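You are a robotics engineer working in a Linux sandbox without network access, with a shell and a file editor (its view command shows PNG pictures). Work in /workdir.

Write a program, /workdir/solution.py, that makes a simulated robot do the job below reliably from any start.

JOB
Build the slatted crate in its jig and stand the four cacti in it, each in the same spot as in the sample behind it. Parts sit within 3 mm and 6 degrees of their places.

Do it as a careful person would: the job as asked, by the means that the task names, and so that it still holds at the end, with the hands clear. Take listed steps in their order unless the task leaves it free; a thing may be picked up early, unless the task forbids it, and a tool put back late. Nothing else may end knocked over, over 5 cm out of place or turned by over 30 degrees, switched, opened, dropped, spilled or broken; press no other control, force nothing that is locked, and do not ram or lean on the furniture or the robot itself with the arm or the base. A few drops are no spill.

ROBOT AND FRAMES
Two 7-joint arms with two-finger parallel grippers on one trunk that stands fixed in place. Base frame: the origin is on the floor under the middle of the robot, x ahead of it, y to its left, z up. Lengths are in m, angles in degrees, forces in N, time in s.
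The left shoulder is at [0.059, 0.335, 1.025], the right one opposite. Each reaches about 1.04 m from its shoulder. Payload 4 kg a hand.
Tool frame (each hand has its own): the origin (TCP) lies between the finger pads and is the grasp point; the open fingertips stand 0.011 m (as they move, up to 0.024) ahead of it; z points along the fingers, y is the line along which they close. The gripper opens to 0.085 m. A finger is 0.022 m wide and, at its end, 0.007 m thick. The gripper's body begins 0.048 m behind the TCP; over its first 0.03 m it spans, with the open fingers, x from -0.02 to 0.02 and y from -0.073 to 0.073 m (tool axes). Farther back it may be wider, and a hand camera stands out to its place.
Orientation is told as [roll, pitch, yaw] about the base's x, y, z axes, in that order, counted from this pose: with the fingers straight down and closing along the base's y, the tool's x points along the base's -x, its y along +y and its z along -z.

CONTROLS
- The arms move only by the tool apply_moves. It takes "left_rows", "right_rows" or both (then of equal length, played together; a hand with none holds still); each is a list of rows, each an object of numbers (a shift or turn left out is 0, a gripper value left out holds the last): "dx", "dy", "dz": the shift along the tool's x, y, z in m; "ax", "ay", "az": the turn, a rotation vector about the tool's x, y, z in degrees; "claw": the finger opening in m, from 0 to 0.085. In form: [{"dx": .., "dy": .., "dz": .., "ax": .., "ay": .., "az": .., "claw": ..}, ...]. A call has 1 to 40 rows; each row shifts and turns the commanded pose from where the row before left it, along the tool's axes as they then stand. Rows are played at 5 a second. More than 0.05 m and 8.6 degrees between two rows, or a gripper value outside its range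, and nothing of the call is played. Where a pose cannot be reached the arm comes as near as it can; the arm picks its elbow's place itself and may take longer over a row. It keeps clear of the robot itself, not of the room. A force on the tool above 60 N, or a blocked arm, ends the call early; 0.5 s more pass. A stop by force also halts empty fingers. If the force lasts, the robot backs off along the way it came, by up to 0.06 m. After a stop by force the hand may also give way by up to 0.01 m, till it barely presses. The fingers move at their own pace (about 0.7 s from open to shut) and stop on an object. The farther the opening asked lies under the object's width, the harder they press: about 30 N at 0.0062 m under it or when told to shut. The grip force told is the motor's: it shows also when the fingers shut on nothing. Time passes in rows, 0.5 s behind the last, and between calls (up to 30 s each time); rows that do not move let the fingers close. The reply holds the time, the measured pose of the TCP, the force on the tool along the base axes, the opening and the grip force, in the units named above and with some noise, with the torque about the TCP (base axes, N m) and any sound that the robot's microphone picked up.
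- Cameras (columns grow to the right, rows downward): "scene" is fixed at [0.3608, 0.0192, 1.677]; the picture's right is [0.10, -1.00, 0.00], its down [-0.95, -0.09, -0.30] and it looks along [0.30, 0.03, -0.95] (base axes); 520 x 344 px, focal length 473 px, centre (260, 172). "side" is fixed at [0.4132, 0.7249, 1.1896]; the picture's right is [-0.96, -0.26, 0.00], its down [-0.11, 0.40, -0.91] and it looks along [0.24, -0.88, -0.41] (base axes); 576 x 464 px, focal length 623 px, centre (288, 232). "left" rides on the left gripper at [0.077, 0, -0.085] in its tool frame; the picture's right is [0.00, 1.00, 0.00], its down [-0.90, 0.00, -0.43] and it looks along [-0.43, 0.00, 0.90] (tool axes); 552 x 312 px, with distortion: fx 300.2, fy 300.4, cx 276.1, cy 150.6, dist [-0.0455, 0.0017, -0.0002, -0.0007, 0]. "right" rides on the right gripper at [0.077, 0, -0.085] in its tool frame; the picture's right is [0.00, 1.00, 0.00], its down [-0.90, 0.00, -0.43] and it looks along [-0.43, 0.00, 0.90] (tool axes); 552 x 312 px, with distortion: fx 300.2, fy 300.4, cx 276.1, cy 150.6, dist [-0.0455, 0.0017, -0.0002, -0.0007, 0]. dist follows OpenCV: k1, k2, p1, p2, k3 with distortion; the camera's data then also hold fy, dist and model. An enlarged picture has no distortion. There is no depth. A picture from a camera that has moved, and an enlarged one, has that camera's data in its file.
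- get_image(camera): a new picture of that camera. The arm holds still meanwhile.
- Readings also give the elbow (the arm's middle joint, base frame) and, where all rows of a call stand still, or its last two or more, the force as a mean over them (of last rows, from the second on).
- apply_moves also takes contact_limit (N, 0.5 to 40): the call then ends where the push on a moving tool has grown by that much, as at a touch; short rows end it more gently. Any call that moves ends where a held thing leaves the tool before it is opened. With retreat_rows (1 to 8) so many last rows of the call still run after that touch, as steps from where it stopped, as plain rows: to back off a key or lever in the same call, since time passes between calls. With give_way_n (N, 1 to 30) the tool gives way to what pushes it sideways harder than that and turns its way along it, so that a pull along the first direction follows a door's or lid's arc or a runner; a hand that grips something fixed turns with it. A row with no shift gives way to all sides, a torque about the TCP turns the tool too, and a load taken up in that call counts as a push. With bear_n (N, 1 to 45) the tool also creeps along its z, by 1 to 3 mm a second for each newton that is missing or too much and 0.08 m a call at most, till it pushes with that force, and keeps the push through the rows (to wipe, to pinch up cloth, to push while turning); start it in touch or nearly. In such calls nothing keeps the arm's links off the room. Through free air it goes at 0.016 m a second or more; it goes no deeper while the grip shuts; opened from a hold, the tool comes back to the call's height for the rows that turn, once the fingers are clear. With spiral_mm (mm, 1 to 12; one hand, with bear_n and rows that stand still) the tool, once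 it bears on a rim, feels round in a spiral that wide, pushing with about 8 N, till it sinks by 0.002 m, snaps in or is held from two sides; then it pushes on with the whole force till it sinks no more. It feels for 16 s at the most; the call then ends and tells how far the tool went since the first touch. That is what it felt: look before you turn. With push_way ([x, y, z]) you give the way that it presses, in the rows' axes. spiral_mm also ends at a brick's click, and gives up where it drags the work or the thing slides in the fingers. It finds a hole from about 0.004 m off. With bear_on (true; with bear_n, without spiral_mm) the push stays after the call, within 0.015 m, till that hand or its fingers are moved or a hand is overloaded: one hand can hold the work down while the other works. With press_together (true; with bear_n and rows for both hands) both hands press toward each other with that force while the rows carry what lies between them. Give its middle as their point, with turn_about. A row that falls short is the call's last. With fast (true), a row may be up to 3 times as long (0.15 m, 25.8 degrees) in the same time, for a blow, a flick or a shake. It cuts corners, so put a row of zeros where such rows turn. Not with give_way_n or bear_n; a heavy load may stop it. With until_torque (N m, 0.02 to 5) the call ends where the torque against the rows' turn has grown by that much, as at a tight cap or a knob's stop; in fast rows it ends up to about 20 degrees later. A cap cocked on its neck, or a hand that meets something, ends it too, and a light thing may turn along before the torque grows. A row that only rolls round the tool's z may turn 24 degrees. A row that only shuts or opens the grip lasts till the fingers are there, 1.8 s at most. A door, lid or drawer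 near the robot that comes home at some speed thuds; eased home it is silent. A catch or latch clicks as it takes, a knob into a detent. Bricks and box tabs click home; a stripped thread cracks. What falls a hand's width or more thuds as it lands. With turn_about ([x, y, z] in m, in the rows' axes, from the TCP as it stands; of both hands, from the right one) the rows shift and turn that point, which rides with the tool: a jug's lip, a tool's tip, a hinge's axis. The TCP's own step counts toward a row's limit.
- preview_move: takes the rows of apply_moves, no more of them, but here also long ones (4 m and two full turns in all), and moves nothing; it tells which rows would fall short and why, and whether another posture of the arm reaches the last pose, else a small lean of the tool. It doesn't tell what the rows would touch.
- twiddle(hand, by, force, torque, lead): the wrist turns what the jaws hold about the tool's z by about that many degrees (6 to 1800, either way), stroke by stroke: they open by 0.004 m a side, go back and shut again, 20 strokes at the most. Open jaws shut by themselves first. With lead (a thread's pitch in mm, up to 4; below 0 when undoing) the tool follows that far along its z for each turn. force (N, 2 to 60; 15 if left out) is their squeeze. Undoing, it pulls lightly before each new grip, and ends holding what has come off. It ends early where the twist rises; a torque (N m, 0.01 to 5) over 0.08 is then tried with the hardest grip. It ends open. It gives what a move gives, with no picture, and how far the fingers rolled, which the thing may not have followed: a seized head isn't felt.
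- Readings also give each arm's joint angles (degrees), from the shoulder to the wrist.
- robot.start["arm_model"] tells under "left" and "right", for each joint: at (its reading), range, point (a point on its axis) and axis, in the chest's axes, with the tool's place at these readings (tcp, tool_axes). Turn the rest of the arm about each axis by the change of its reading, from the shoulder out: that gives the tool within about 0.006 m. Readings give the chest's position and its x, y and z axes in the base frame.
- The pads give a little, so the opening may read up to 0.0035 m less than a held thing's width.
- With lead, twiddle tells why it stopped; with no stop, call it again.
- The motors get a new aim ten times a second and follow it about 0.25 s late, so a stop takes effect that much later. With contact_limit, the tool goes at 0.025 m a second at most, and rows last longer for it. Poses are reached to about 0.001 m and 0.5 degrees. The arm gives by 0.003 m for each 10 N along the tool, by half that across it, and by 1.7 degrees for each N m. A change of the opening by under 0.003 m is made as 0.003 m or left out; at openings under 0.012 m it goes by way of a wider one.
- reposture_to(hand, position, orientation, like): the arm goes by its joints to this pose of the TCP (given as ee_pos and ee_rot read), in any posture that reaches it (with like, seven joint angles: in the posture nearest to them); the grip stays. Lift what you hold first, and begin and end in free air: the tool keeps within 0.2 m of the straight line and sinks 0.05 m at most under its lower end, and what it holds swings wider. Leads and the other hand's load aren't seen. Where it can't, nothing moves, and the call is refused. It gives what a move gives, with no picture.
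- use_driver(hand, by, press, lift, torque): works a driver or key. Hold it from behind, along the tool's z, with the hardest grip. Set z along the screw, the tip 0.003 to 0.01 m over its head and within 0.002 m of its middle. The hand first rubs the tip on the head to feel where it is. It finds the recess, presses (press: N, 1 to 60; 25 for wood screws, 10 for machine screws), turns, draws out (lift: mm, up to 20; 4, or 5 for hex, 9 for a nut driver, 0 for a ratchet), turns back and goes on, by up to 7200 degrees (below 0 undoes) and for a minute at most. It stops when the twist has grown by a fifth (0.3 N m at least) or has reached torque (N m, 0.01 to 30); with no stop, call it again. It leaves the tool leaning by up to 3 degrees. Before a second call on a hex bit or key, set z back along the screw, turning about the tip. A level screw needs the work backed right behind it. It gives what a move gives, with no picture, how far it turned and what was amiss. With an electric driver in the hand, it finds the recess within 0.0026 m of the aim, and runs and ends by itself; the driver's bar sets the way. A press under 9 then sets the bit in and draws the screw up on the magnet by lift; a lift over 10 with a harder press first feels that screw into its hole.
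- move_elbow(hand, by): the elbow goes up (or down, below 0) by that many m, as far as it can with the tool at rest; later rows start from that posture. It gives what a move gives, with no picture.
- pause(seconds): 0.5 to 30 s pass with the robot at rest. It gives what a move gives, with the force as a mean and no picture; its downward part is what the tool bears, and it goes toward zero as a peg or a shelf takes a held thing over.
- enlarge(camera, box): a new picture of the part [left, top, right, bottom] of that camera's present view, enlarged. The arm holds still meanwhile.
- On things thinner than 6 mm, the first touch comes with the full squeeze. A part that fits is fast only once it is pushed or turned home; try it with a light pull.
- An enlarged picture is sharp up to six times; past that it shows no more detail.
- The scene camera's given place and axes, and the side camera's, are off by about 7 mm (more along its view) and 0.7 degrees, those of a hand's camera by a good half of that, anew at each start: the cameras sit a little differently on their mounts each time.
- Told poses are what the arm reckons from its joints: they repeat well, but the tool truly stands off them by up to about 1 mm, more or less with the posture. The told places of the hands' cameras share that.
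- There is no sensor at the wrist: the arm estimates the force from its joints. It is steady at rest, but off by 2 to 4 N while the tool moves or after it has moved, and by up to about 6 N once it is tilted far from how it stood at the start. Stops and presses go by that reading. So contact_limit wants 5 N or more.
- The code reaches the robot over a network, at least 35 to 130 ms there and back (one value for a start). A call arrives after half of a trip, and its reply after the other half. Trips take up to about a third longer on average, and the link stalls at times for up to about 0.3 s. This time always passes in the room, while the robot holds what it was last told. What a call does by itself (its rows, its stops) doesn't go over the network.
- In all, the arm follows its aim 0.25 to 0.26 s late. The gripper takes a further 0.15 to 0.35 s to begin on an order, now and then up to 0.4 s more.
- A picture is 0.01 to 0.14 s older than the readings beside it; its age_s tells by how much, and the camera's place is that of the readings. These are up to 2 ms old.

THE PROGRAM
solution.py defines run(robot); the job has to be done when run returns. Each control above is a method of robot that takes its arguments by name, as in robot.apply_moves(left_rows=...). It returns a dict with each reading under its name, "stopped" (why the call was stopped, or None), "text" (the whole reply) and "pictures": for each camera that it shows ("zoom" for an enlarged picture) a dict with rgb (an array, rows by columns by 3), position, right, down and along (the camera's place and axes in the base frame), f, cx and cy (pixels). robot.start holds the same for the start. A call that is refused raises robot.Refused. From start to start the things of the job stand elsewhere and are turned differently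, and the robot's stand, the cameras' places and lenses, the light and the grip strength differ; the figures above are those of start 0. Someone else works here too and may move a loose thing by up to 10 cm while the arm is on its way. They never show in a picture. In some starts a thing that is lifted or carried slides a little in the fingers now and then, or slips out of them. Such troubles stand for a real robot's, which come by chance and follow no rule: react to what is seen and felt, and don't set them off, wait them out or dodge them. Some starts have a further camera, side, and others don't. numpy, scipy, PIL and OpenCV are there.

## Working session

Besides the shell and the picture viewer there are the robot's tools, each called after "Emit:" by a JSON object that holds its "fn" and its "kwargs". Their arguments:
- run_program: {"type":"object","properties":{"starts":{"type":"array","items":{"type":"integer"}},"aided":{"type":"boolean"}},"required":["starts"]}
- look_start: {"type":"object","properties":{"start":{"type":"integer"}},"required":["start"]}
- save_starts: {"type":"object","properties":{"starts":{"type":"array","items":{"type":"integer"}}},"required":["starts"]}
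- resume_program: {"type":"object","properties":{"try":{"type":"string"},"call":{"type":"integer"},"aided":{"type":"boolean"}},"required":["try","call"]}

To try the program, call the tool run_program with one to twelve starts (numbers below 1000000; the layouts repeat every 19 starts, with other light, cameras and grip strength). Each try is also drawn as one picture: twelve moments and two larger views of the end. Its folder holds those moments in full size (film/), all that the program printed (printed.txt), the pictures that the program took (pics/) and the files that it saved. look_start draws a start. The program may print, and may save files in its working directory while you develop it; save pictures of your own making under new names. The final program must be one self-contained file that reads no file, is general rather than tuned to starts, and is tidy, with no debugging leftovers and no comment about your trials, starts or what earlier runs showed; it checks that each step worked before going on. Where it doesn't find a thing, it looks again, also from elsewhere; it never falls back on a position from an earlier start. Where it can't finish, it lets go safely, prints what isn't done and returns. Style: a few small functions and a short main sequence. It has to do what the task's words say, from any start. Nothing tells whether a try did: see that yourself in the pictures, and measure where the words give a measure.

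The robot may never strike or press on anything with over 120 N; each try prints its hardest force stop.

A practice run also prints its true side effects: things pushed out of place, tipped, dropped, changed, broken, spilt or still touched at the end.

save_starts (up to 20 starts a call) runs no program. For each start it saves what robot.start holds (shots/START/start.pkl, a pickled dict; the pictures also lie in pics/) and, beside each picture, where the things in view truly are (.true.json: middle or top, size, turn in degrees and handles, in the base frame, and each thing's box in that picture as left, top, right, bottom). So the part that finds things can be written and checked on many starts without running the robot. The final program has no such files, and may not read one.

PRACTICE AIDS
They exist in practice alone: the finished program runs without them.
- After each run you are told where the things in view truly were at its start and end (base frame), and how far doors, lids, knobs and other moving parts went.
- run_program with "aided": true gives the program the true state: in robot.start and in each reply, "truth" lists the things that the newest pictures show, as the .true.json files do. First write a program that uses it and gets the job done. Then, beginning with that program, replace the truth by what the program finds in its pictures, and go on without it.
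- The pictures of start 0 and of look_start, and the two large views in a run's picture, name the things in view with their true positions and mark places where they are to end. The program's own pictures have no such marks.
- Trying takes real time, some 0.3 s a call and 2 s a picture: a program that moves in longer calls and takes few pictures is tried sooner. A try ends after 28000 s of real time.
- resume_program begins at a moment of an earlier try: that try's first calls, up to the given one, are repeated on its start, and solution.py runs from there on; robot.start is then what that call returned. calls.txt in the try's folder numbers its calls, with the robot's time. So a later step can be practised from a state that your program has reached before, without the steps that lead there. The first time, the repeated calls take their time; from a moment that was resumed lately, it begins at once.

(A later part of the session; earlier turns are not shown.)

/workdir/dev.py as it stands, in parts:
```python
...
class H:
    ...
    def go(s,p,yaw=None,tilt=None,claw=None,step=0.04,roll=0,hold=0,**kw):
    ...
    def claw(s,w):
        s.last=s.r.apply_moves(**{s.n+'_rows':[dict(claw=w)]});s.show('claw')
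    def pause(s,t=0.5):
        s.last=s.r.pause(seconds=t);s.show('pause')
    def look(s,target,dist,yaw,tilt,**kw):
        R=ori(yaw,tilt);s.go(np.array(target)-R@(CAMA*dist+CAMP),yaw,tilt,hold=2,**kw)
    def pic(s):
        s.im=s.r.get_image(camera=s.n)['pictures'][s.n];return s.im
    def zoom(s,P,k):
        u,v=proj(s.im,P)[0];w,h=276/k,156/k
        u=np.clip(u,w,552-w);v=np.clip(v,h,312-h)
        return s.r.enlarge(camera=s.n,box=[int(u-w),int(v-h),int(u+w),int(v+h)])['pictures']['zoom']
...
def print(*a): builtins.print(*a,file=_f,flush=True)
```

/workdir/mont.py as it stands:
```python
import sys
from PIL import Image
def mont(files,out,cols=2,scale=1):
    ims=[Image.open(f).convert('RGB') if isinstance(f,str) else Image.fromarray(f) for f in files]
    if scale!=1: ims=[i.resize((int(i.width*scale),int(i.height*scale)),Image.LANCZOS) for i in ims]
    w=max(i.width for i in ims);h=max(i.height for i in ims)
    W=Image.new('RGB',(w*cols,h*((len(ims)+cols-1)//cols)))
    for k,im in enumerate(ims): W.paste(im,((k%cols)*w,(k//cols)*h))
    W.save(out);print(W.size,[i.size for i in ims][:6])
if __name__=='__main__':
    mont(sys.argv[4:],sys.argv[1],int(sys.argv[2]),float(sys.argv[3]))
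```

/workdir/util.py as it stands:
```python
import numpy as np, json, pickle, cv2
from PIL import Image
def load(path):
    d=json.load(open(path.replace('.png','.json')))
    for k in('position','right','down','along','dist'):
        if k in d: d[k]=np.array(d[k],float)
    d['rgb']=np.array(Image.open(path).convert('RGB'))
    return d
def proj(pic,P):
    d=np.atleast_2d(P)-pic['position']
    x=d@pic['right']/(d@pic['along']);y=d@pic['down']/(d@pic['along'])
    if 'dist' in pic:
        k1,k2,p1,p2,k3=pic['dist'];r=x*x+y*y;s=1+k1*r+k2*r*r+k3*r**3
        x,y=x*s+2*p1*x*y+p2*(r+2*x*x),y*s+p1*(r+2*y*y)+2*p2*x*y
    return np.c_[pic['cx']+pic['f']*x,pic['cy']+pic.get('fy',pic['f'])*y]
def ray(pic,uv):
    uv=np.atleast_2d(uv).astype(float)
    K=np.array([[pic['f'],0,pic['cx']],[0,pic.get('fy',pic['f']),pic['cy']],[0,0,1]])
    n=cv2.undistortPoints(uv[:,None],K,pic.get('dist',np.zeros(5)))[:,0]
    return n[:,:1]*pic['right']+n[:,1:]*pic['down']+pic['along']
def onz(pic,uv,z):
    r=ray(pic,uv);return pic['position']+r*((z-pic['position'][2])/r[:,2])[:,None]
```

```bash
cd /workdir && cut -c1-135 runs/005_start11/log.txt | tail -22; P=runs/005_start11/pics; ls $P/*.png | xargs -n1 basename | tr '\n' ' '; python3 mont.py v/a.png 3 1 $(ls $P/*_zoom.png) $(ls $P/*_right.png | tail -n 5)
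```

```text
pause right t 15.7 [0.5503, -0.1199, 1.0499] [0.0, 0.1, -89.9] F [1.0, -0.6, -0.1] T [-0.04, 0.12, 0.0] w 0.0851 0.1 stop None [] [5.8,
claw right t 17.1 [0.5503, -0.1199, 1.05] [0.0, 0.1, -89.9] F [1.0, -0.7, -0.1] T [-0.03, 0.13, -0.02] w 0.04 0.0 stop None [] [5.8, 35
pause right t 18.2 [0.5502, -0.1199, 1.05] [0.0, 0.1, -89.9] F [1.0, -0.7, -0.1] T [-0.04, 0.12, -0.01] w 0.04 0.0 stop None [] [5.8, 3
claw right t 19.6 [0.5503, -0.1199, 1.05] [0.0, 0.1, -89.9] F [1.0, -0.6, -0.3] T [-0.04, 0.13, 0.0] w 0.0198 0.0 stop None [] [5.8, 35
pause right t 20.7 [0.5503, -0.1199, 1.05] [0.0, 0.1, -89.9] F [1.0, -0.7, -0.2] T [-0.04, 0.13, -0.01] w 0.0198 0.0 stop None [] [5.8,
claw right t 21.9 [0.5502, -0.1198, 1.05] [0.0, 0.1, -89.9] F [1.0, -0.8, -0.1] T [-0.02, 0.14, -0.01] w 0.0 22.7 stop None [] [5.8, 35
pause right t 23.0 [0.5502, -0.1198, 1.05] [0.0, 0.1, -89.9] F [1.0, -0.8, -0.1] T [-0.02, 0.14, 0.0] w 0.0 22.3 stop None [] [5.8, 35.
go right t 26.4 [0.5505, -0.1197, 1.0498] [0.0, -0.1, -0.2] F [2.1, -1.0, 1.1] T [0.0, 0.33, 0.08] w 0.0 22.3 stop None [] [-1.8, 41.2,
go right t 34.2 [0.5499, -0.1199, 1.0501] [0.0, 0.2, 89.9] F [1.2, -1.7, 2.0] T [0.17, 0.17, -0.09] w 0.0 22.2 stop None [] [26.1, 31.4
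go left t 36.9 [0.4993, 0.2996, 1.0498] [-0.1, 0.0, -89.6] F [-0.2, -0.7, 1.5] T [0.08, -0.15, 0.11] w 0.0851 0.0 stop None [] [13.0, 1
go left t 44.2 [0.4998, 0.2998, 1.0494] [-0.3, 0.0, -0.1] F [-0.9, 0.5, 0.0] T [-0.07, -0.27, 0.04] w 0.0851 0.0 stop None [] [-22.3, 2
go right t 49.5 [0.7199, -0.2335, 0.9001] [-0.2, 0.1, -90.1] F [0.3, 0.4, 0.7] T [-0.28, 0.09, 0.14] w 0.0198 0.1 stop None [] [0.1, 60
go right t 50.8 [0.733, -0.2348, 0.86] [0.0, 0.1, -90.1] F [1.5, 0.0, 1.2] T [-0.09, 0.18, 0.15] w 0.0198 0.0 stop None [] [0.3, 64.1, 
go right t 53.0 [0.733, -0.2349, 0.8079] [0.0, 0.1, -90.0] F [0.1, -1.4, 1.0] T [0.02, 0.05, 0.19] w 0.0198 0.1 stop None [] [-0.7, 67.
claw right t 54.4 [0.7331, -0.2345, 0.8084] [0.0, -0.3, -89.8] F [0.2, -1.0, 1.7] T [-0.07, 0.08, 0.13] w 0.0029 22.7 stop None [] [-0.
pause right t 55.5 [0.7331, -0.2345, 0.8084] [0.0, -0.3, -89.8] F [0.0, -1.0, 1.8] T [-0.06, 0.1, 0.1] w 0.0029 22.9 stop None [] [-0.4
go right t 57.1 [0.7328, -0.2346, 0.8294] [0.1, -0.3, -89.7] F [1.3, -0.9, 1.0] T [0.0, 0.07, 0.03] w 0.0029 22.5 stop None [] [-0.2, 6
go right t 58.2 [0.6996, -0.2348, 0.9299] [-0.1, -0.3, -90.2] F [2.2, -0.5, 1.7] T [-0.11, 0.24, 0.11] w 0.0029 22.7 stop None [] [-1.1
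go right t 61.6 [0.6008, -0.0998, 0.9507] [-0.2, 0.0, -179.8] F [-0.1, -1.0, 0.0] T [-0.03, 0.1, 0.0] w 0.0029 22.1 stop None [] [16.4,
go left t 67.3 [0.5024, 0.1725, 0.9936] [-0.3, -34.0, 162.5] F [-0.8, 0.5, -0.1] T [0.26, -0.06, 0.25] w 0.0851 0.0 stop None [] [16.7,
go right t 71.0 [0.5999, -0.1002, 0.9496] [0.0, 0.0, -90.6] F [0.8, -2.8, 1.7] T [0.32, 0.05, 0.02] w 0.0029 23.0 stop None [] [7.8, 46
go right t 72.9 [0.5996, -0.0993, 0.9501] [0.2, 24.9, -89.4] F [1.2, -1.3, -0.8] T [0.12, 0.07, 0.18] w 0.0029 23.1 stop None [] [-13.1
000_left.png 000_right.png 000_scene.png 000_side.png 007_left.png 010_right.png 011_zoom.png 015_right.png 016_zoom.png 019_right.png 020_zoom.png 024_right.png 025_zoom.png 027_zoom.png 030_zoom.png 037_right.png 039_right.png 043_right.png 048_right.png 052_left.png 053_zoom.png 054_zoom.png 055_zoom.png 057_zoom.png 058_right.png 061_right.png (1656, 1575) [(552, 315), (552, 315), (552, 315), (552, 315), (552, 315), (552, 315)]
```

View /workdir/v/a.png

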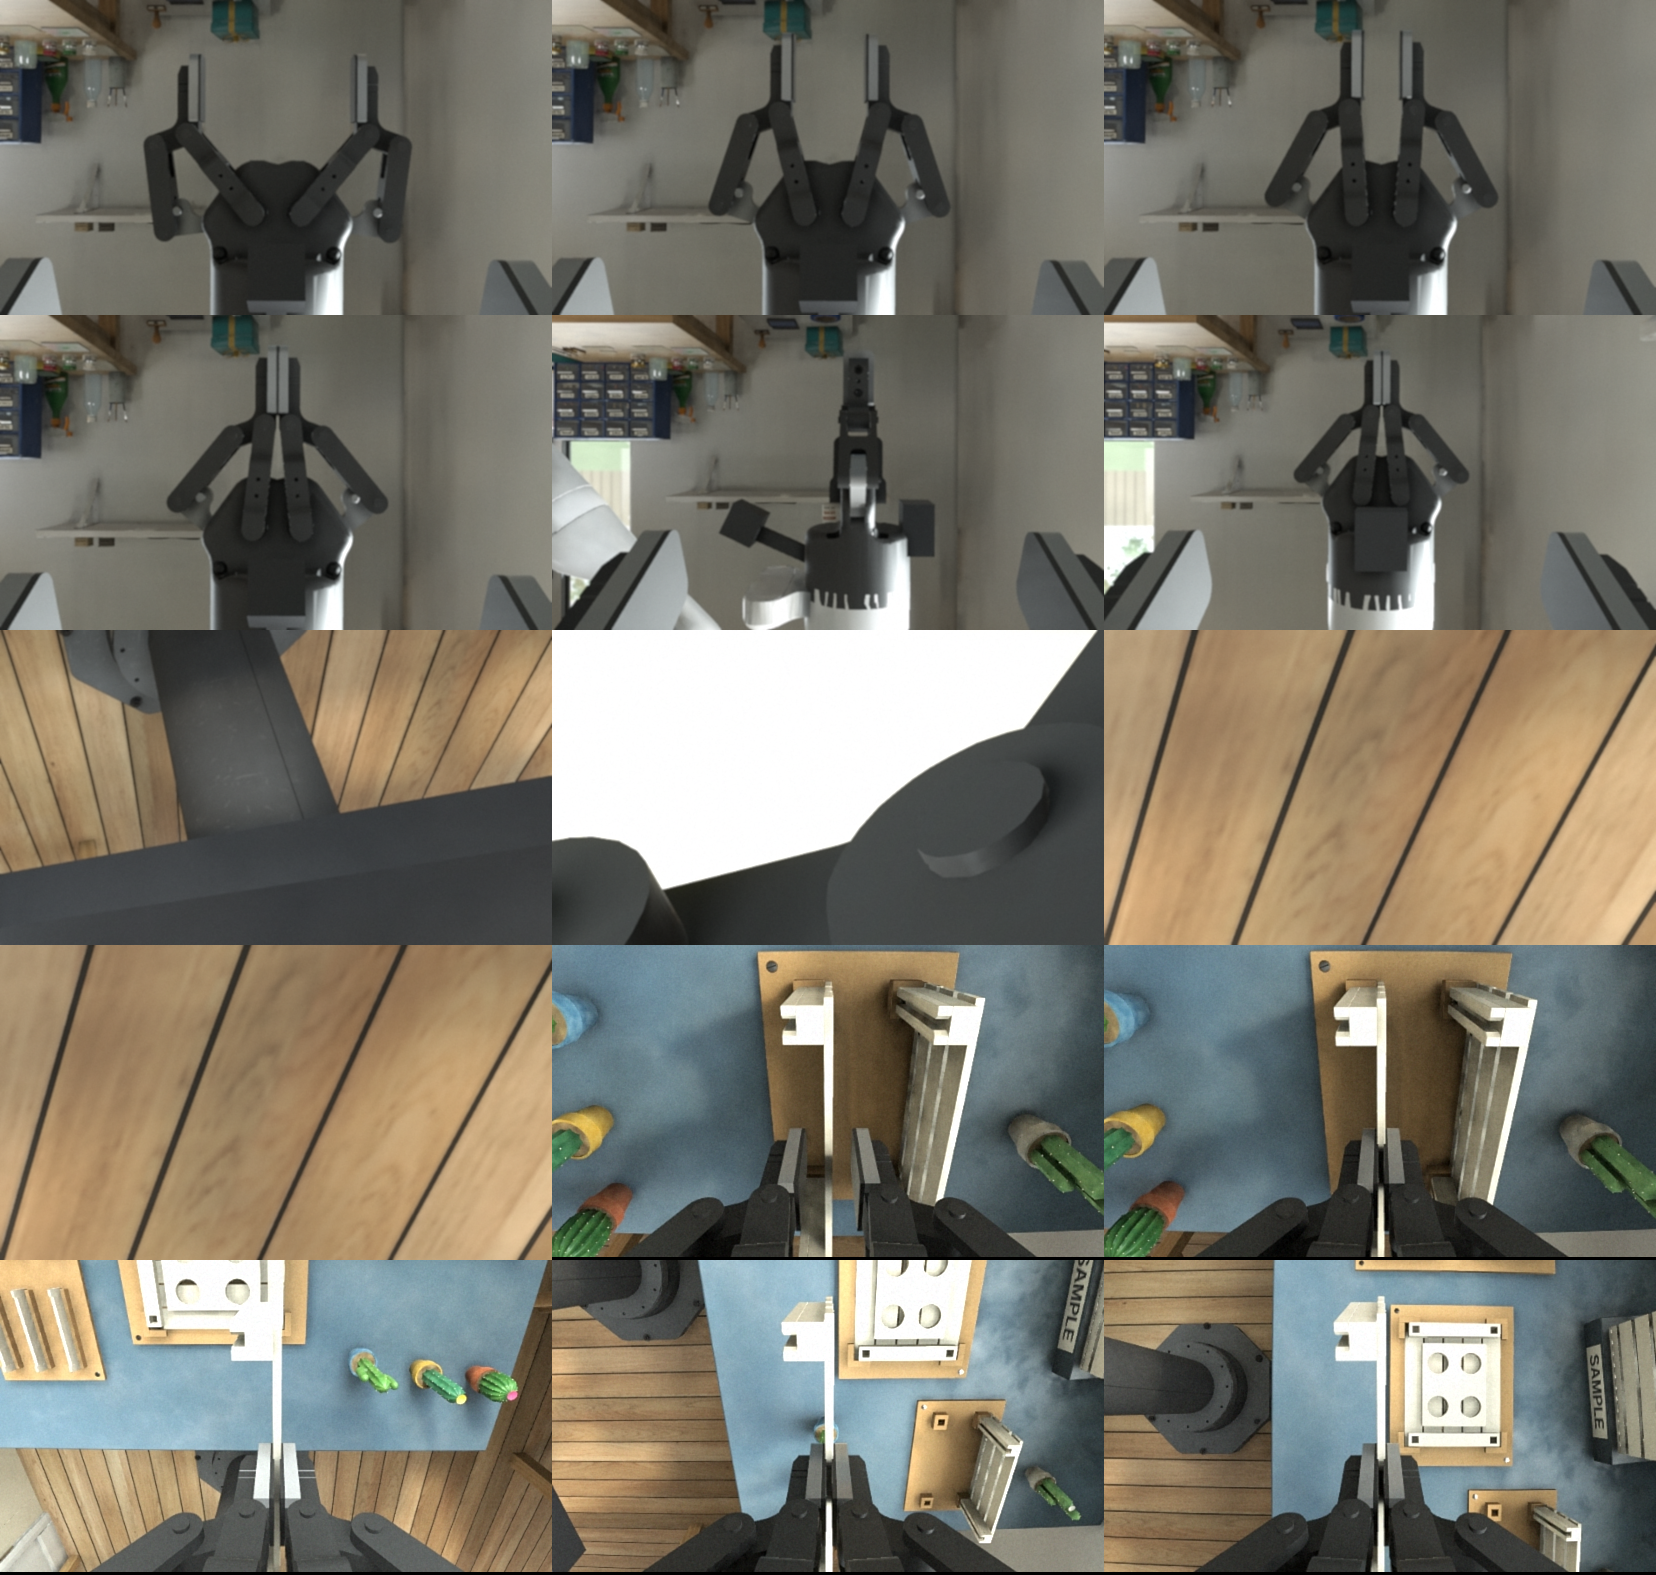

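```bash
cd /workdir && grep "t 67.3" runs/005_start11/log.txt | cut -c100-; grep -n "6[0-9]\.[0-9] s" runs/005_start11/calls.txt
cat > e3.py <<'E'
def run(robot):
    L,R=H(robot,'left'),H(robot,'right');y0=-0.04
    R.go([0.733,-0.2345,0.88],-90,0,claw=0.02)
    R.go([0.733,-0.2345,0.808],-90,0,hold=2,step=0.02)
    R.claw(0)
    R.go([0.733,-0.2345,0.83],step=0.005);R.go([0.70,-0.2345,0.93]);R.go([0.72,-0.12,0.95],-90,0,hold=2)
    L.go([0.5,0.2,1.0],0,0)
    L.look([0.72,-0.12,0.91],0.3,-20,-62);print(L.last['text']);L.pic();L.zoom([0.72,-0.12,0.91],2);L.zoom([0.715,-0.062,0.88],6)
    R.go([0.72,-0.12,0.95],-150,0,hold=2);L.zoom([0.72+0.05,-0.12+0.029,0.88],4);L.zoom([0.72-0.05,-0.12-0.029,0.88],6)
    R.go([0.70,-0.2345,0.93],-90,0);R.go([0.733,-0.2345,0.85]);R.go([0.733,-0.2345,0.83],hold=2)
    R.go([0.733,-0.2345,0.805],step=0.002,contact_limit=6);print(R.last['text']);R.pause();R.claw(0.02);R.go([0.733,-0.2345,0.88])
    L.go([0.45,0.3,1.0],0,0)
    C=dict(bar=(0.578,-0.314,0.789,58),sag=(0.596,-0.184,0.823,79),col=(0.584,-0.251,0.813,-154),clu=(0.86,-0.258,0.809,-117))
    R.go([0.58,-0.25,0.93],-90,0,claw=0.085)
    for k,(x,y,z,a) in C.items():
        if k=='clu': continue
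        R.look([x,y,0.76],0.25,-90,25.5);R.pic();R.zoom([x,y,0.76],5)
    R.go([0.5,-0.25,0.95],0,0)
    R.look([0.586,-0.25,0.775],0.32,0,-42);R.pic()
    for k,(x,y,z,a) in C.items():
        if k!='clu': R.zoom([x,y,0.775],3)
    R.go([0.6,-0.3,0.95],0,-20)
    R.look([0.86,-0.258,0.775],0.25,0,-30);R.pic();R.zoom([0.86,-0.258,0.775],2.6)
    R.go([0.6,-0.3,1.0],-180,0)
    R.look([0.86,-0.258,0.775],0.25,-180,50);R.pic();R.zoom([0.86,-0.258,0.775],3)
    R.look([0.88,-0.04,0.80],0.27,-160,58);R.pic();R.zoom([0.88,-0.04,0.80],1.7)
    R.go([0.6,-0.25,0.95],-180,0,claw=0.045)
    for k,(x,y,z,a) in C.items():
        if k=='clu': continue
        R.go([x,y,0.88],-90,0,hold=2,claw=0.045);R.pic();R.go([x,y,z-0.002],hold=2,step=0.015);R.pic()
        R.claw(0);R.pause();R.go([x,y,z+0.06],step=0.01,hold=2);R.pic();R.go([x,y,z-0.002],step=0.01,hold=2);R.claw(0.045);R.go([x,y,0.88])
E
cat dev.py e3.py > solution.py
```

```text
25] w 0.0851 0.0 stop None [] [16.7, 52.1, -7.0, 44.5, 3.3, 117.6, -4.5]
38:38 61.6 s apply_moves
39:39 61.6 s get_image
40:40 66.6 s apply_moves
41:41 67.3 s apply_moves
42:42 67.4 s get_image
43:43 67.5 s enlarge
44:44 67.6 s enlarge
45:45 67.7 s enlarge
```

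Emit:
{"fn": "run_program", "kwargs": {"starts": [11]}}

```text
start 11: the program ran to its end; ended at 111 s after 83 calls; force stops 0; side effects: none; picture: runs/006_start11/film.png
truly, at the start (base frame, m): slatted crate side middle [0.726, -0.235, 0.769], turned -90.0 degrees; slatted crate side middle [0.774, -0.235, 0.769], turned -90.0 degrees; eared end slat middle [0.626, 0.181, 0.744], turned -90.0 degrees; eared end slat middle [0.626, 0.145, 0.744], turned -90.0 degrees; eared end slat middle [0.626, 0.109, 0.744], turned -90.0 degrees; eared end slat middle [0.74, 0.181, 0.744], turned -90.0 degrees; eared end slat middle [0.74, 0.145, 0.744], turned -90.0 degrees; eared end slat middle [0.74, 0.109, 0.744], turned -90.0 degrees; big potted barrel cactus middle [0.578, -0.314, 0.76], turned 58.0 degrees; big potted cluster cactus middle [0.86, -0.258, 0.77], turned -117.0 degrees; big potted saguaro cactus middle [0.596, -0.184, 0.777], turned 79.0 degrees; big potted column cactus middle [0.584, -0.251, 0.772], turned -154.0 degrees; dresser cornice middle [0.537, 0.35, 0.739], turned -90.0 degrees; dresser shelf middle [0.601, 0.335, 0.748], turned -90.0 degrees; dresser shelf middle [0.659, 0.335, 0.748], turned -90.0 degrees; plate rack middle [0.74, 0.335, 0.787], turned -90.0 degrees
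truly, at the end (base frame, m): slatted crate side middle [0.727, -0.236, 0.769], turned -90.0 degrees; slatted crate side middle [0.774, -0.235, 0.769], turned -90.0 degrees; eared end slat middle [0.626, 0.181, 0.744], turned -90.0 degrees; eared end slat middle [0.626, 0.145, 0.744], turned -90.0 degrees; eared end slat middle [0.626, 0.109, 0.744], turned -90.0 degrees; eared end slat middle [0.74, 0.181, 0.744], turned -90.0 degrees; eared end slat middle [0.74, 0.145, 0.744], turned -90.0 degrees; eared end slat middle [0.74, 0.109, 0.744], turned -90.0 degrees; big potted barrel cactus middle [0.578, -0.313, 0.76], turned 59.0 degrees; big potted cluster cactus middle [0.86, -0.258, 0.77], turned -117.0 degrees; big potted saguaro cactus middle [0.595, -0.183, 0.777], turned 79.0 degrees; big potted column cactus middle [0.584, -0.251, 0.772], turned -154.0 degrees; crate floor middle [0.678, -0.04, 0.742], turned -90.0 degrees; dresser cornice middle [0.537, 0.35, 0.739], turned -90.0 degrees; dresser shelf middle [0.601, 0.335, 0.748], turned -90.0 degrees; dresser shelf middle [0.659, 0.335, 0.748], turned -90.0 degrees
```

```bash
cd /workdir && grep -vE "^(left_|right_|chest|time)" runs/006_start11/log.txt | sed 's/\] \[[-0-9., ]*\]$/]/' | cut -c1-220 | grep -vE "^go.*stop None \[\]$"; P=runs/006_start11/pics; ls $P/*.png | xargs -n1 basename | tr '\n' ' '; python3 mont.py v/a.png 3 1 $(ls $P/*_zoom.png) $(ls $P/*_right.png | tail -n 2)
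```

```text
claw right t 7.5 [0.7326, -0.2344, 0.8082] [0.0, -0.1, -89.9] F [2.0, -1.2, 1.4] T [0.17, 0.34, 0.16] w 0.0029 22.8 stop None []
left joints allow a turn about the tool's z of: [210.0, -270.0]
right joints allow a turn about the tool's z of: [270.0, -110.0]
pause right t 27.9 [0.734, -0.2348, 0.8078] [-0.3, -0.1, -90.0] F [0.7, -0.8, 5.9] T [0.04, 0.3, 0.19] w 0.0029 22.7 stop None []
claw right t 29.5 [0.7338, -0.2348, 0.8076] [-0.4, -0.1, -90.0] F [1.3, -0.8, 1.2] T [0.05, 0.21, 0.17] w 0.0198 0.0 stop None []
go right t 47.7 [0.42, -0.2502, 0.8966] [0.1, -34.8, -0.3] F [1.1, 0.4, 1.0] T [-0.09, 0.4, -0.01] w 0.0851 0.1 stop None ['right hand out of reach, approached as far as the arm can: row 6 (row 6: joint 4 at its end (1 i
claw right t 75.3 [0.5777, -0.3146, 0.7869] [0.1, 0.1, -90.3] F [0.9, -1.6, 1.9] T [0.13, 0.0, 0.18] w 0.025 27.9 stop None []
pause right t 76.3 [0.5777, -0.3146, 0.7869] [0.1, 0.1, -90.3] F [1.1, -2.0, 1.9] T [0.19, 0.02, 0.19] w 0.025 27.8 stop None []
claw right t 82.4 [0.5778, -0.3136, 0.7867] [0.1, 0.1, -89.9] F [1.8, -0.7, 1.2] T [0.05, 0.19, 0.13] w 0.0454 0.1 stop None []
claw right t 89.2 [0.596, -0.1839, 0.8209] [0.3, -0.3, -89.8] F [1.0, -0.9, 2.0] T [0.02, 0.08, 0.18] w 0.0122 28.0 stop None []
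pause right t 90.2 [0.596, -0.1839, 0.8209] [0.3, -0.3, -89.8] F [0.8, -0.7, 2.1] T [-0.01, 0.08, 0.17] w 0.0122 27.3 stop None []
claw right t 96.3 [0.5961, -0.1836, 0.8208] [-0.1, -0.2, -89.9] F [0.9, -0.8, 1.4] T [0.01, 0.06, 0.21] w 0.0448 0.0 stop None []
claw right t 102.7 [0.5837, -0.2504, 0.8111] [0.0, -0.1, -90.0] F [3.1, -0.6, 0.9] T [0.0, 0.35, 0.15] w 0.0144 27.1 stop None []
pause right t 103.7 [0.5837, -0.2504, 0.8111] [0.0, -0.1, -90.0] F [3.0, -0.5, 0.9] T [-0.02, 0.33, 0.15] w 0.0144 27.6 stop None []
claw right t 109.8 [0.5844, -0.2505, 0.811] [0.0, -0.1, -90.0] F [2.1, -0.7, 0.4] T [-0.12, 0.3, 0.2] w 0.0451 0.0 stop None []
000_left.png 000_right.png 000_scene.png 000_side.png 011_left.png 012_zoom.png 013_zoom.png 016_zoom.png 017_zoom.png 030_right.png 031_zoom.png 034_right.png 035_zoom.png 037_right.png 038_zoom.png 042_right.png 043_zoom.png 044_zoom.png 045_zoom.png 049_right.png 050_zoom.png 054_right.png 055_zoom.png 058_right.png 059_zoom.png 063_right.png 065_right.png 070_right.png 076_right.png 078_right.png 083_right.png 089_right.png 092_right.png 097_right.png (1656, 1575) [(552, 315), (552, 315), (552, 315), (552, 315), (552, 315), (552, 315)]
```

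View /workdir/v/a.png

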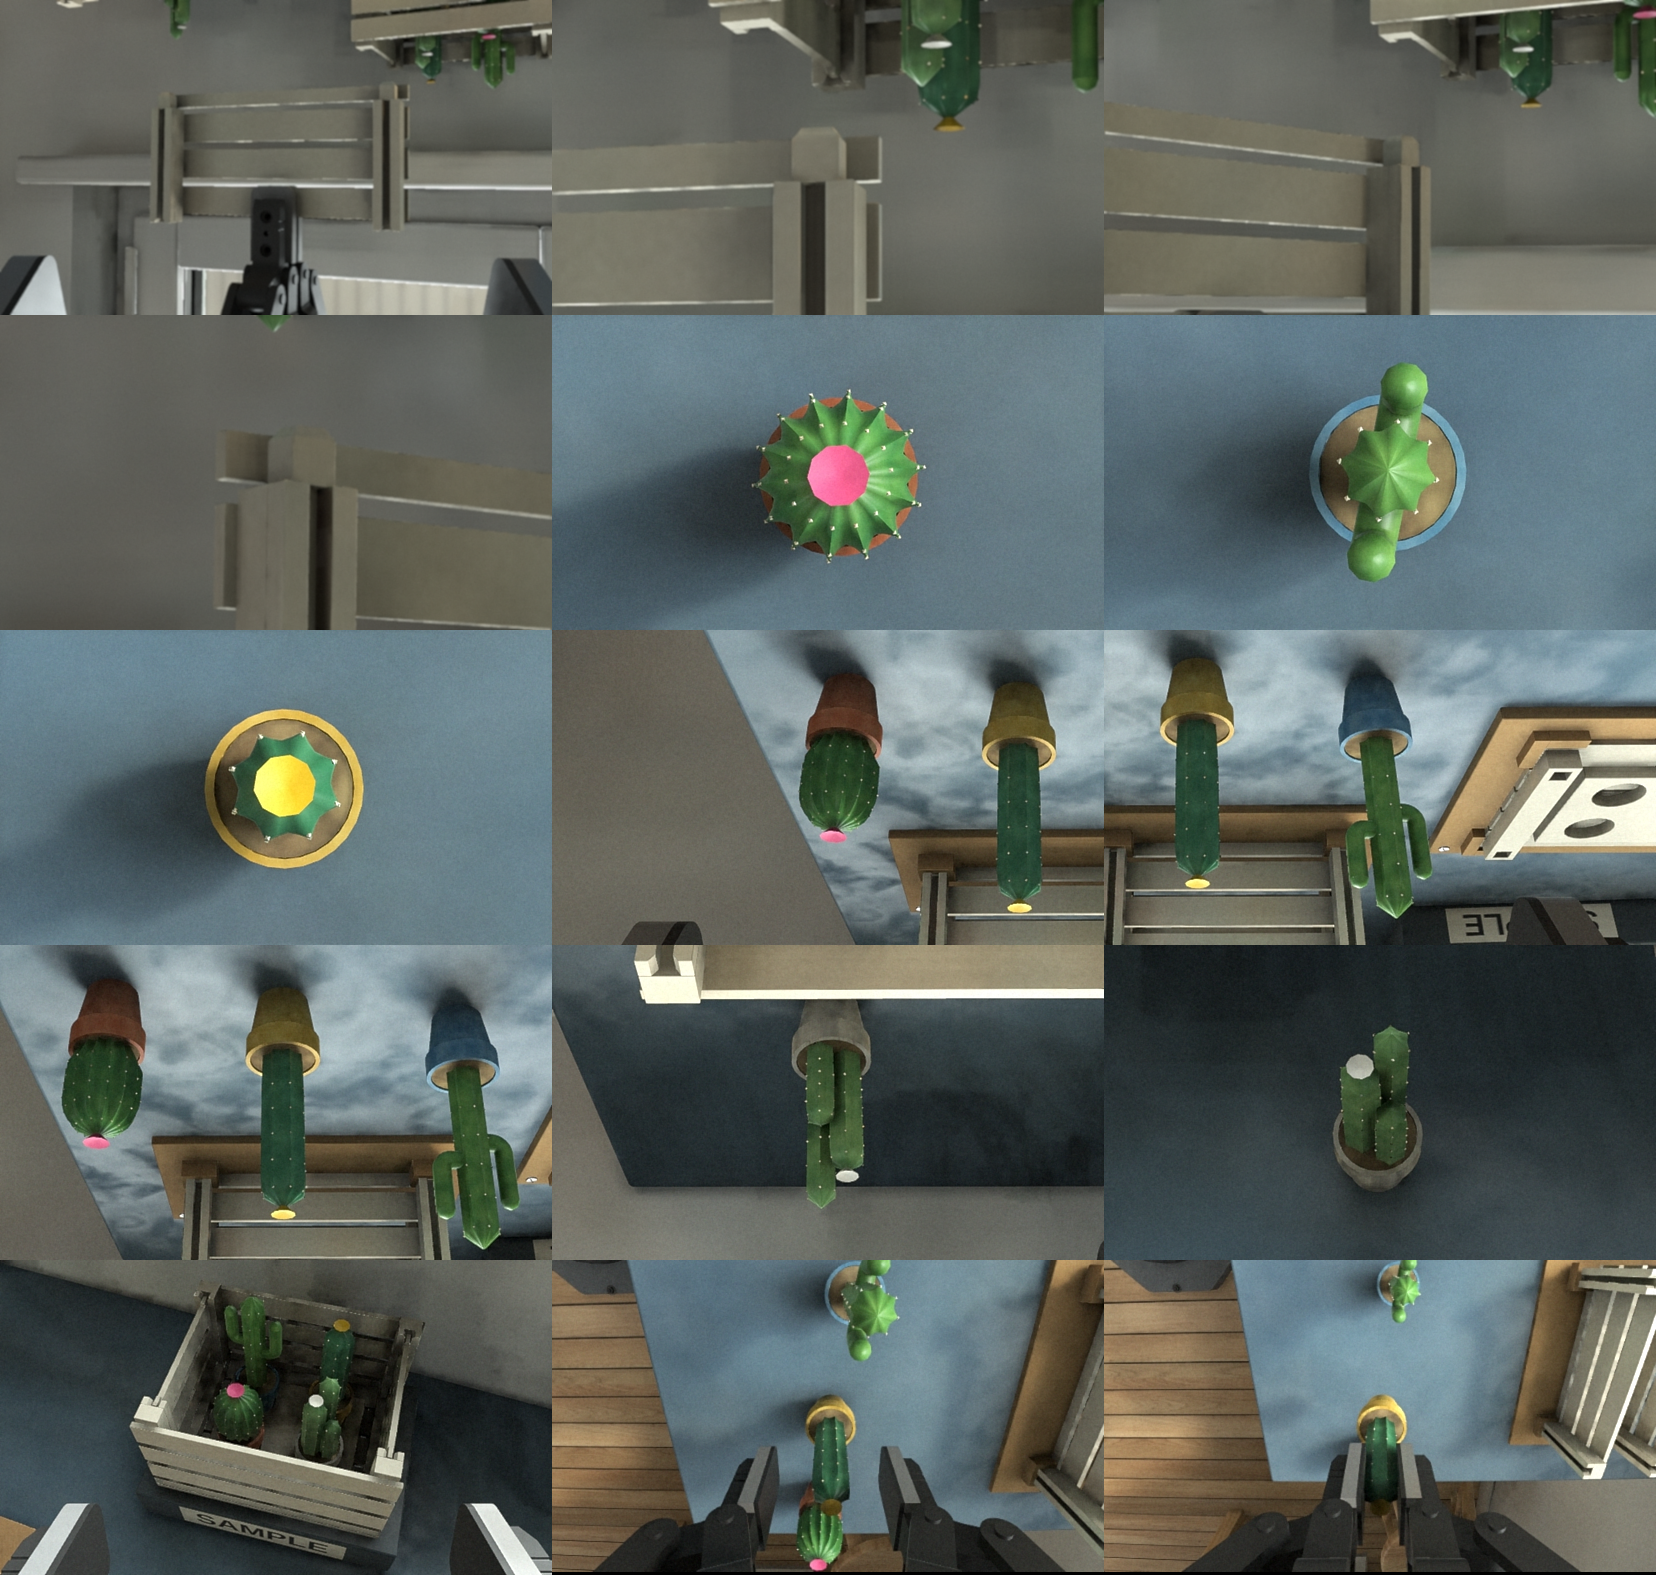

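```bash
cd /workdir && cat > e4.py <<'E'
def run(robot):
    L,R=H(robot,'left'),H(robot,'right')
    L.go([0.45,0.3,1.0],0,0)
    def tr(k):
        t=[t for t in robot.get_image(camera='right')['truth'] if k in t['name']][0];print('TRUTH',k,t['centre'],t['yaw'],t['tilt'],t['foot_top_z']);return t
    R.go([0.56,-0.26,0.95],-180,25)
    for P in([0.559,-0.261,0.77],[0.588,-0.169,0.777]):
        for yaw,t,d,k in((-180,25.5,0.25,5),(-90,-25,0.3,3.3),(-10,-25,0.3,3.3)):
            R.look(P,d,yaw,t);R.pic();R.zoom(P,k)
    for k,top,tests in(('saguaro',0.823,[(0,0.030),(0,0.012),(0,0.006),(90,0.012),(90,0.03),(45,0.03)]),('cluster',0.809,[(0,0.008),(0,0.022),(0,0.04),(60,0.022),(60,0.04),(120,0.022),(120,0.04),(90,0.04),(30,0.04),(150,0.04)])):
        R.go([0.57,-0.22,0.93],-150,0,hold=1)
        for a,dep in tests:
            t=tr(k);x,y,_=t['centre'];yaw=(t['yaw']+a)%180-240
            R.go([x,y,0.88],yaw,0,claw=0.042);R.go([x,y,top-dep+0.023],hold=1,step=0.015)
            R.claw(0);print('TEST',k,a,dep,R.last['right_gripper_width']);tr(k);R.claw(0.042);R.go([x,y,0.88],step=0.02)
E
cat dev.py e4.py > solution.py
```

```text
(no output)
```

Emit:
{"fn": "run_program", "kwargs": {"starts": [4], "aided": true}}

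```text
start 4: the program ran to its end; ended at 170 s after 134 calls; force stops 0; side effects: none; picture: runs/007_start4/film.png
truly, at the start (base frame, m): slatted crate side middle [0.726, -0.235, 0.769], turned -90.0 degrees; slatted crate side middle [0.774, -0.235, 0.769], turned -90.0 degrees; eared end slat middle [0.626, 0.181, 0.744], turned -90.0 degrees; eared end slat middle [0.626, 0.145, 0.744], turned -90.0 degrees; eared end slat middle [0.626, 0.109, 0.744], turned -90.0 degrees; eared end slat middle [0.74, 0.181, 0.744], turned -90.0 degrees; eared end slat middle [0.74, 0.145, 0.744], turned -90.0 degrees; eared end slat middle [0.74, 0.109, 0.744], turned -90.0 degrees; big potted barrel cactus middle [0.639, -0.251, 0.76], turned -42.0 degrees; big potted cluster cactus middle [0.559, -0.261, 0.77], turned 113.0 degrees; big potted saguaro cactus middle [0.588, -0.169, 0.777], turned -29.0 degrees; big potted column cactus middle [0.914, -0.162, 0.772], turned -148.0 degrees; dresser shelf middle [0.601, 0.335, 0.748], turned -90.0 degrees; dresser cornice middle [0.537, 0.35, 0.739], turned -90.0 degrees; dresser shelf middle [0.659, 0.335, 0.748], turned -90.0 degrees; crate floor middle [0.678, -0.04, 0.742], turned -90.0 degrees
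truly, at the end (base frame, m): slatted crate side middle [0.726, -0.235, 0.769], turned -90.0 degrees; slatted crate side middle [0.774, -0.235, 0.769], turned -90.0 degrees; eared end slat middle [0.626, 0.181, 0.744], turned -90.0 degrees; eared end slat middle [0.626, 0.145, 0.744], turned -90.0 degrees; eared end slat middle [0.626, 0.109, 0.744], turned -90.0 degrees; eared end slat middle [0.74, 0.181, 0.744], turned -90.0 degrees; eared end slat middle [0.74, 0.145, 0.744], turned -90.0 degrees; eared end slat middle [0.74, 0.109, 0.744], turned -90.0 degrees; big potted barrel cactus middle [0.639, -0.251, 0.76], turned -42.0 degrees; big potted cluster cactus middle [0.56, -0.265, 0.77], turned 130.0 degrees; big potted saguaro cactus middle [0.592, -0.171, 0.777], turned -42.0 degrees; big potted column cactus middle [0.914, -0.162, 0.772], turned -148.0 degrees; dresser cornice middle [0.537, 0.35, 0.739], turned -90.0 degrees; crate floor middle [0.678, -0.04, 0.742], turned -90.0 degrees; dresser shelf middle [0.601, 0.335, 0.748], turned -90.0 degrees; dresser shelf middle [0.659, 0.335, 0.748], turned -90.0 degrees
```

```bash
cd /workdir && grep -E "TRUTH|TEST|reach" runs/007_start4/log.txt | cut -c1-100; P=runs/007_start4/pics; ls $P/*zoom.png | xargs -n1 basename | tr '\n' ' '; python3 mont.py v/a.png 3 1 $(ls $P/*_zoom.png)
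```

```text
TRUTH saguaro [0.588, -0.169, 0.777] -29.0 0 [0.73, 0.823]
TEST saguaro 0 0.03 0.012
TRUTH saguaro [0.588, -0.174, 0.777] -79.0 1 [0.73, 0.824]
TRUTH saguaro [0.588, -0.173, 0.777] -79.0 0 [0.73, 0.823]
TEST saguaro 0 0.012 0.0068
TRUTH saguaro [0.589, -0.174, 0.777] -71.0 0 [0.73, 0.824]
TRUTH saguaro [0.589, -0.173, 0.777] -71.0 0 [0.73, 0.823]
TEST saguaro 0 0.006 0.0015
TRUTH saguaro [0.589, -0.173, 0.777] -64.0 0 [0.73, 0.824]
TRUTH saguaro [0.589, -0.173, 0.777] -64.0 0 [0.73, 0.824]
TEST saguaro 90 0.012 0.0108
TRUTH saguaro [0.59, -0.172, 0.777] -57.0 2 [0.73, 0.824]
TRUTH saguaro [0.591, -0.171, 0.777] -57.0 0 [0.73, 0.823]
TEST saguaro 90 0.03 0.012
TRUTH saguaro [0.592, -0.172, 0.777] -39.0 0 [0.73, 0.824]
TRUTH saguaro [0.592, -0.171, 0.777] -39.0 0 [0.73, 0.823]
TEST saguaro 45 0.03 0.012
TRUTH saguaro [0.592, -0.171, 0.777] -42.0 0 [0.73, 0.824]
TRUTH cluster [0.559, -0.261, 0.77] 113.0 0 [0.73, 0.809]
TEST cluster 0 0.008 0.0044
TRUTH cluster [0.56, -0.263, 0.77] 120.0 2 [0.73, 0.811]
TRUTH cluster [0.558, -0.265, 0.77] 121.0 3 [0.729, 0.811]
TEST cluster 0 0.022 0.0173
TRUTH cluster [0.559, -0.262, 0.77] 129.0 0 [0.73, 0.81]
TRUTH cluster [0.559, -0.262, 0.77] 129.0 0 [0.73, 0.809]
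TEST cluster 0 0.04 0.0184
TRUTH cluster [0.558, -0.261, 0.77] 130.0 1 [0.73, 0.81]
TRUTH cluster [0.559, -0.262, 0.77] 130.0 0 [0.73, 0.809]
TEST cluster 60 0.022 0.0184
TRUTH cluster [0.559, -0.261, 0.77] 130.0 1 [0.73, 0.81]
TRUTH cluster [0.558, -0.262, 0.77] 130.0 0 [0.73, 0.809]
TEST cluster 60 0.04 0.0184
TRUTH cluster [0.559, -0.261, 0.77] 129.0 0 [0.73, 0.81]
TRUTH cluster [0.559, -0.262, 0.77] 129.0 0 [0.73, 0.809]
TEST cluster 120 0.022 0.0112
TRUTH cluster [0.559, -0.261, 0.77] 129.0 2 [0.73, 0.81]
TRUTH cluster [0.559, -0.262, 0.77] 129.0 0 [0.73, 0.809]
TEST cluster 120 0.04 0.0184
TRUTH cluster [0.559, -0.264, 0.77] 130.0 1 [0.73, 0.81]
TRUTH cluster [0.56, -0.265, 0.77] 130.0 0 [0.73, 0.809]
TEST cluster 90 0.04 0.0188
TRUTH cluster [0.559, -0.266, 0.77] 131.0 0 [0.73, 0.81]
TRUTH cluster [0.56, -0.265, 0.77] 131.0 0 [0.73, 0.809]
TEST cluster 30 0.04 0.0196
TRUTH cluster [0.559, -0.265, 0.77] 130.0 0 [0.73, 0.81]
TRUTH cluster [0.559, -0.265, 0.77] 130.0 0 [0.73, 0.809]
TEST cluster 150 0.04 0.0199
TRUTH cluster [0.559, -0.265, 0.77] 130.0 1 [0.73, 0.81]
006_zoom.png 010_zoom.png 013_zoom.png 017_zoom.png 020_zoom.png 024_zoom.png (1656, 630) [(552, 315), (552, 315), (552, 315), (552, 315), (552, 315), (552, 315)]
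```

View /workdir/v/a.png

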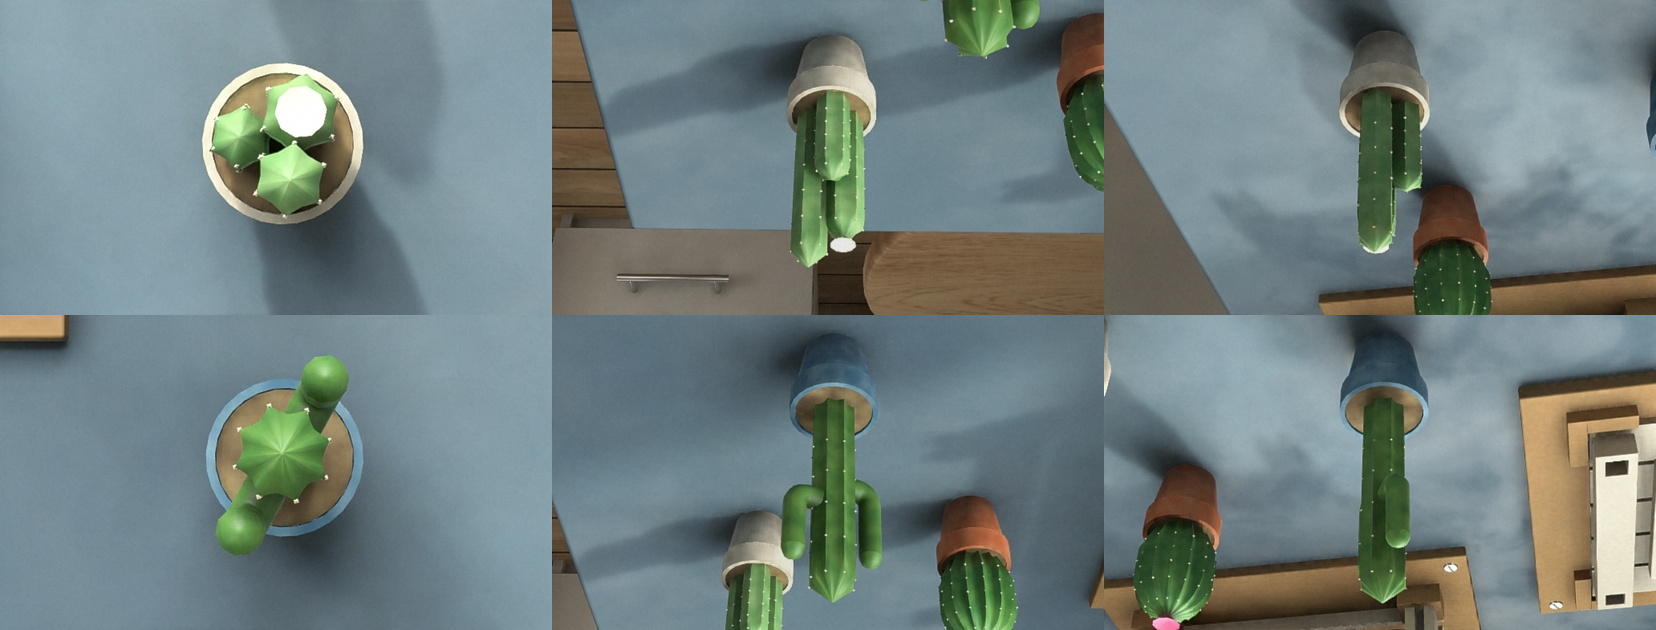

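```bash
cd /workdir && cat > g1.py <<'E'
from util import *
from mont import mont
def green(rgb):
    L=np.log(cv2.GaussianBlur(rgb.astype('f4'),(0,0),0.8)+6)
    return L[...,1]-np.maximum(L[...,0],L[...,2])
ims=[]
for f in ['shots/13/pics/000_scene.png','shots/2/pics/000_scene.png','shots/8/pics/000_scene.png','shots/15/pics/000_scene.png','runs/006_start11/pics/059_zoom.png','runs/006_start11/pics/045_zoom.png','runs/007_start4/pics/006_zoom.png','shots/14/pics/000_right.png','shots/3/pics/000_left.png']:
    g=green(load(f)['rgb']);ims.append(cv2.applyColorMap(np.clip((g+0.1)/0.5*255,0,255).astype('u1'),cv2.COLORMAP_TURBO)[...,::-1].copy())
mont(ims,'v/a.png',3,0.85)
E
python3 g1.py
```

```text
(1407, 876) [(442, 292), (442, 292), (442, 292), (442, 292), (469, 267), (469, 267)]
```

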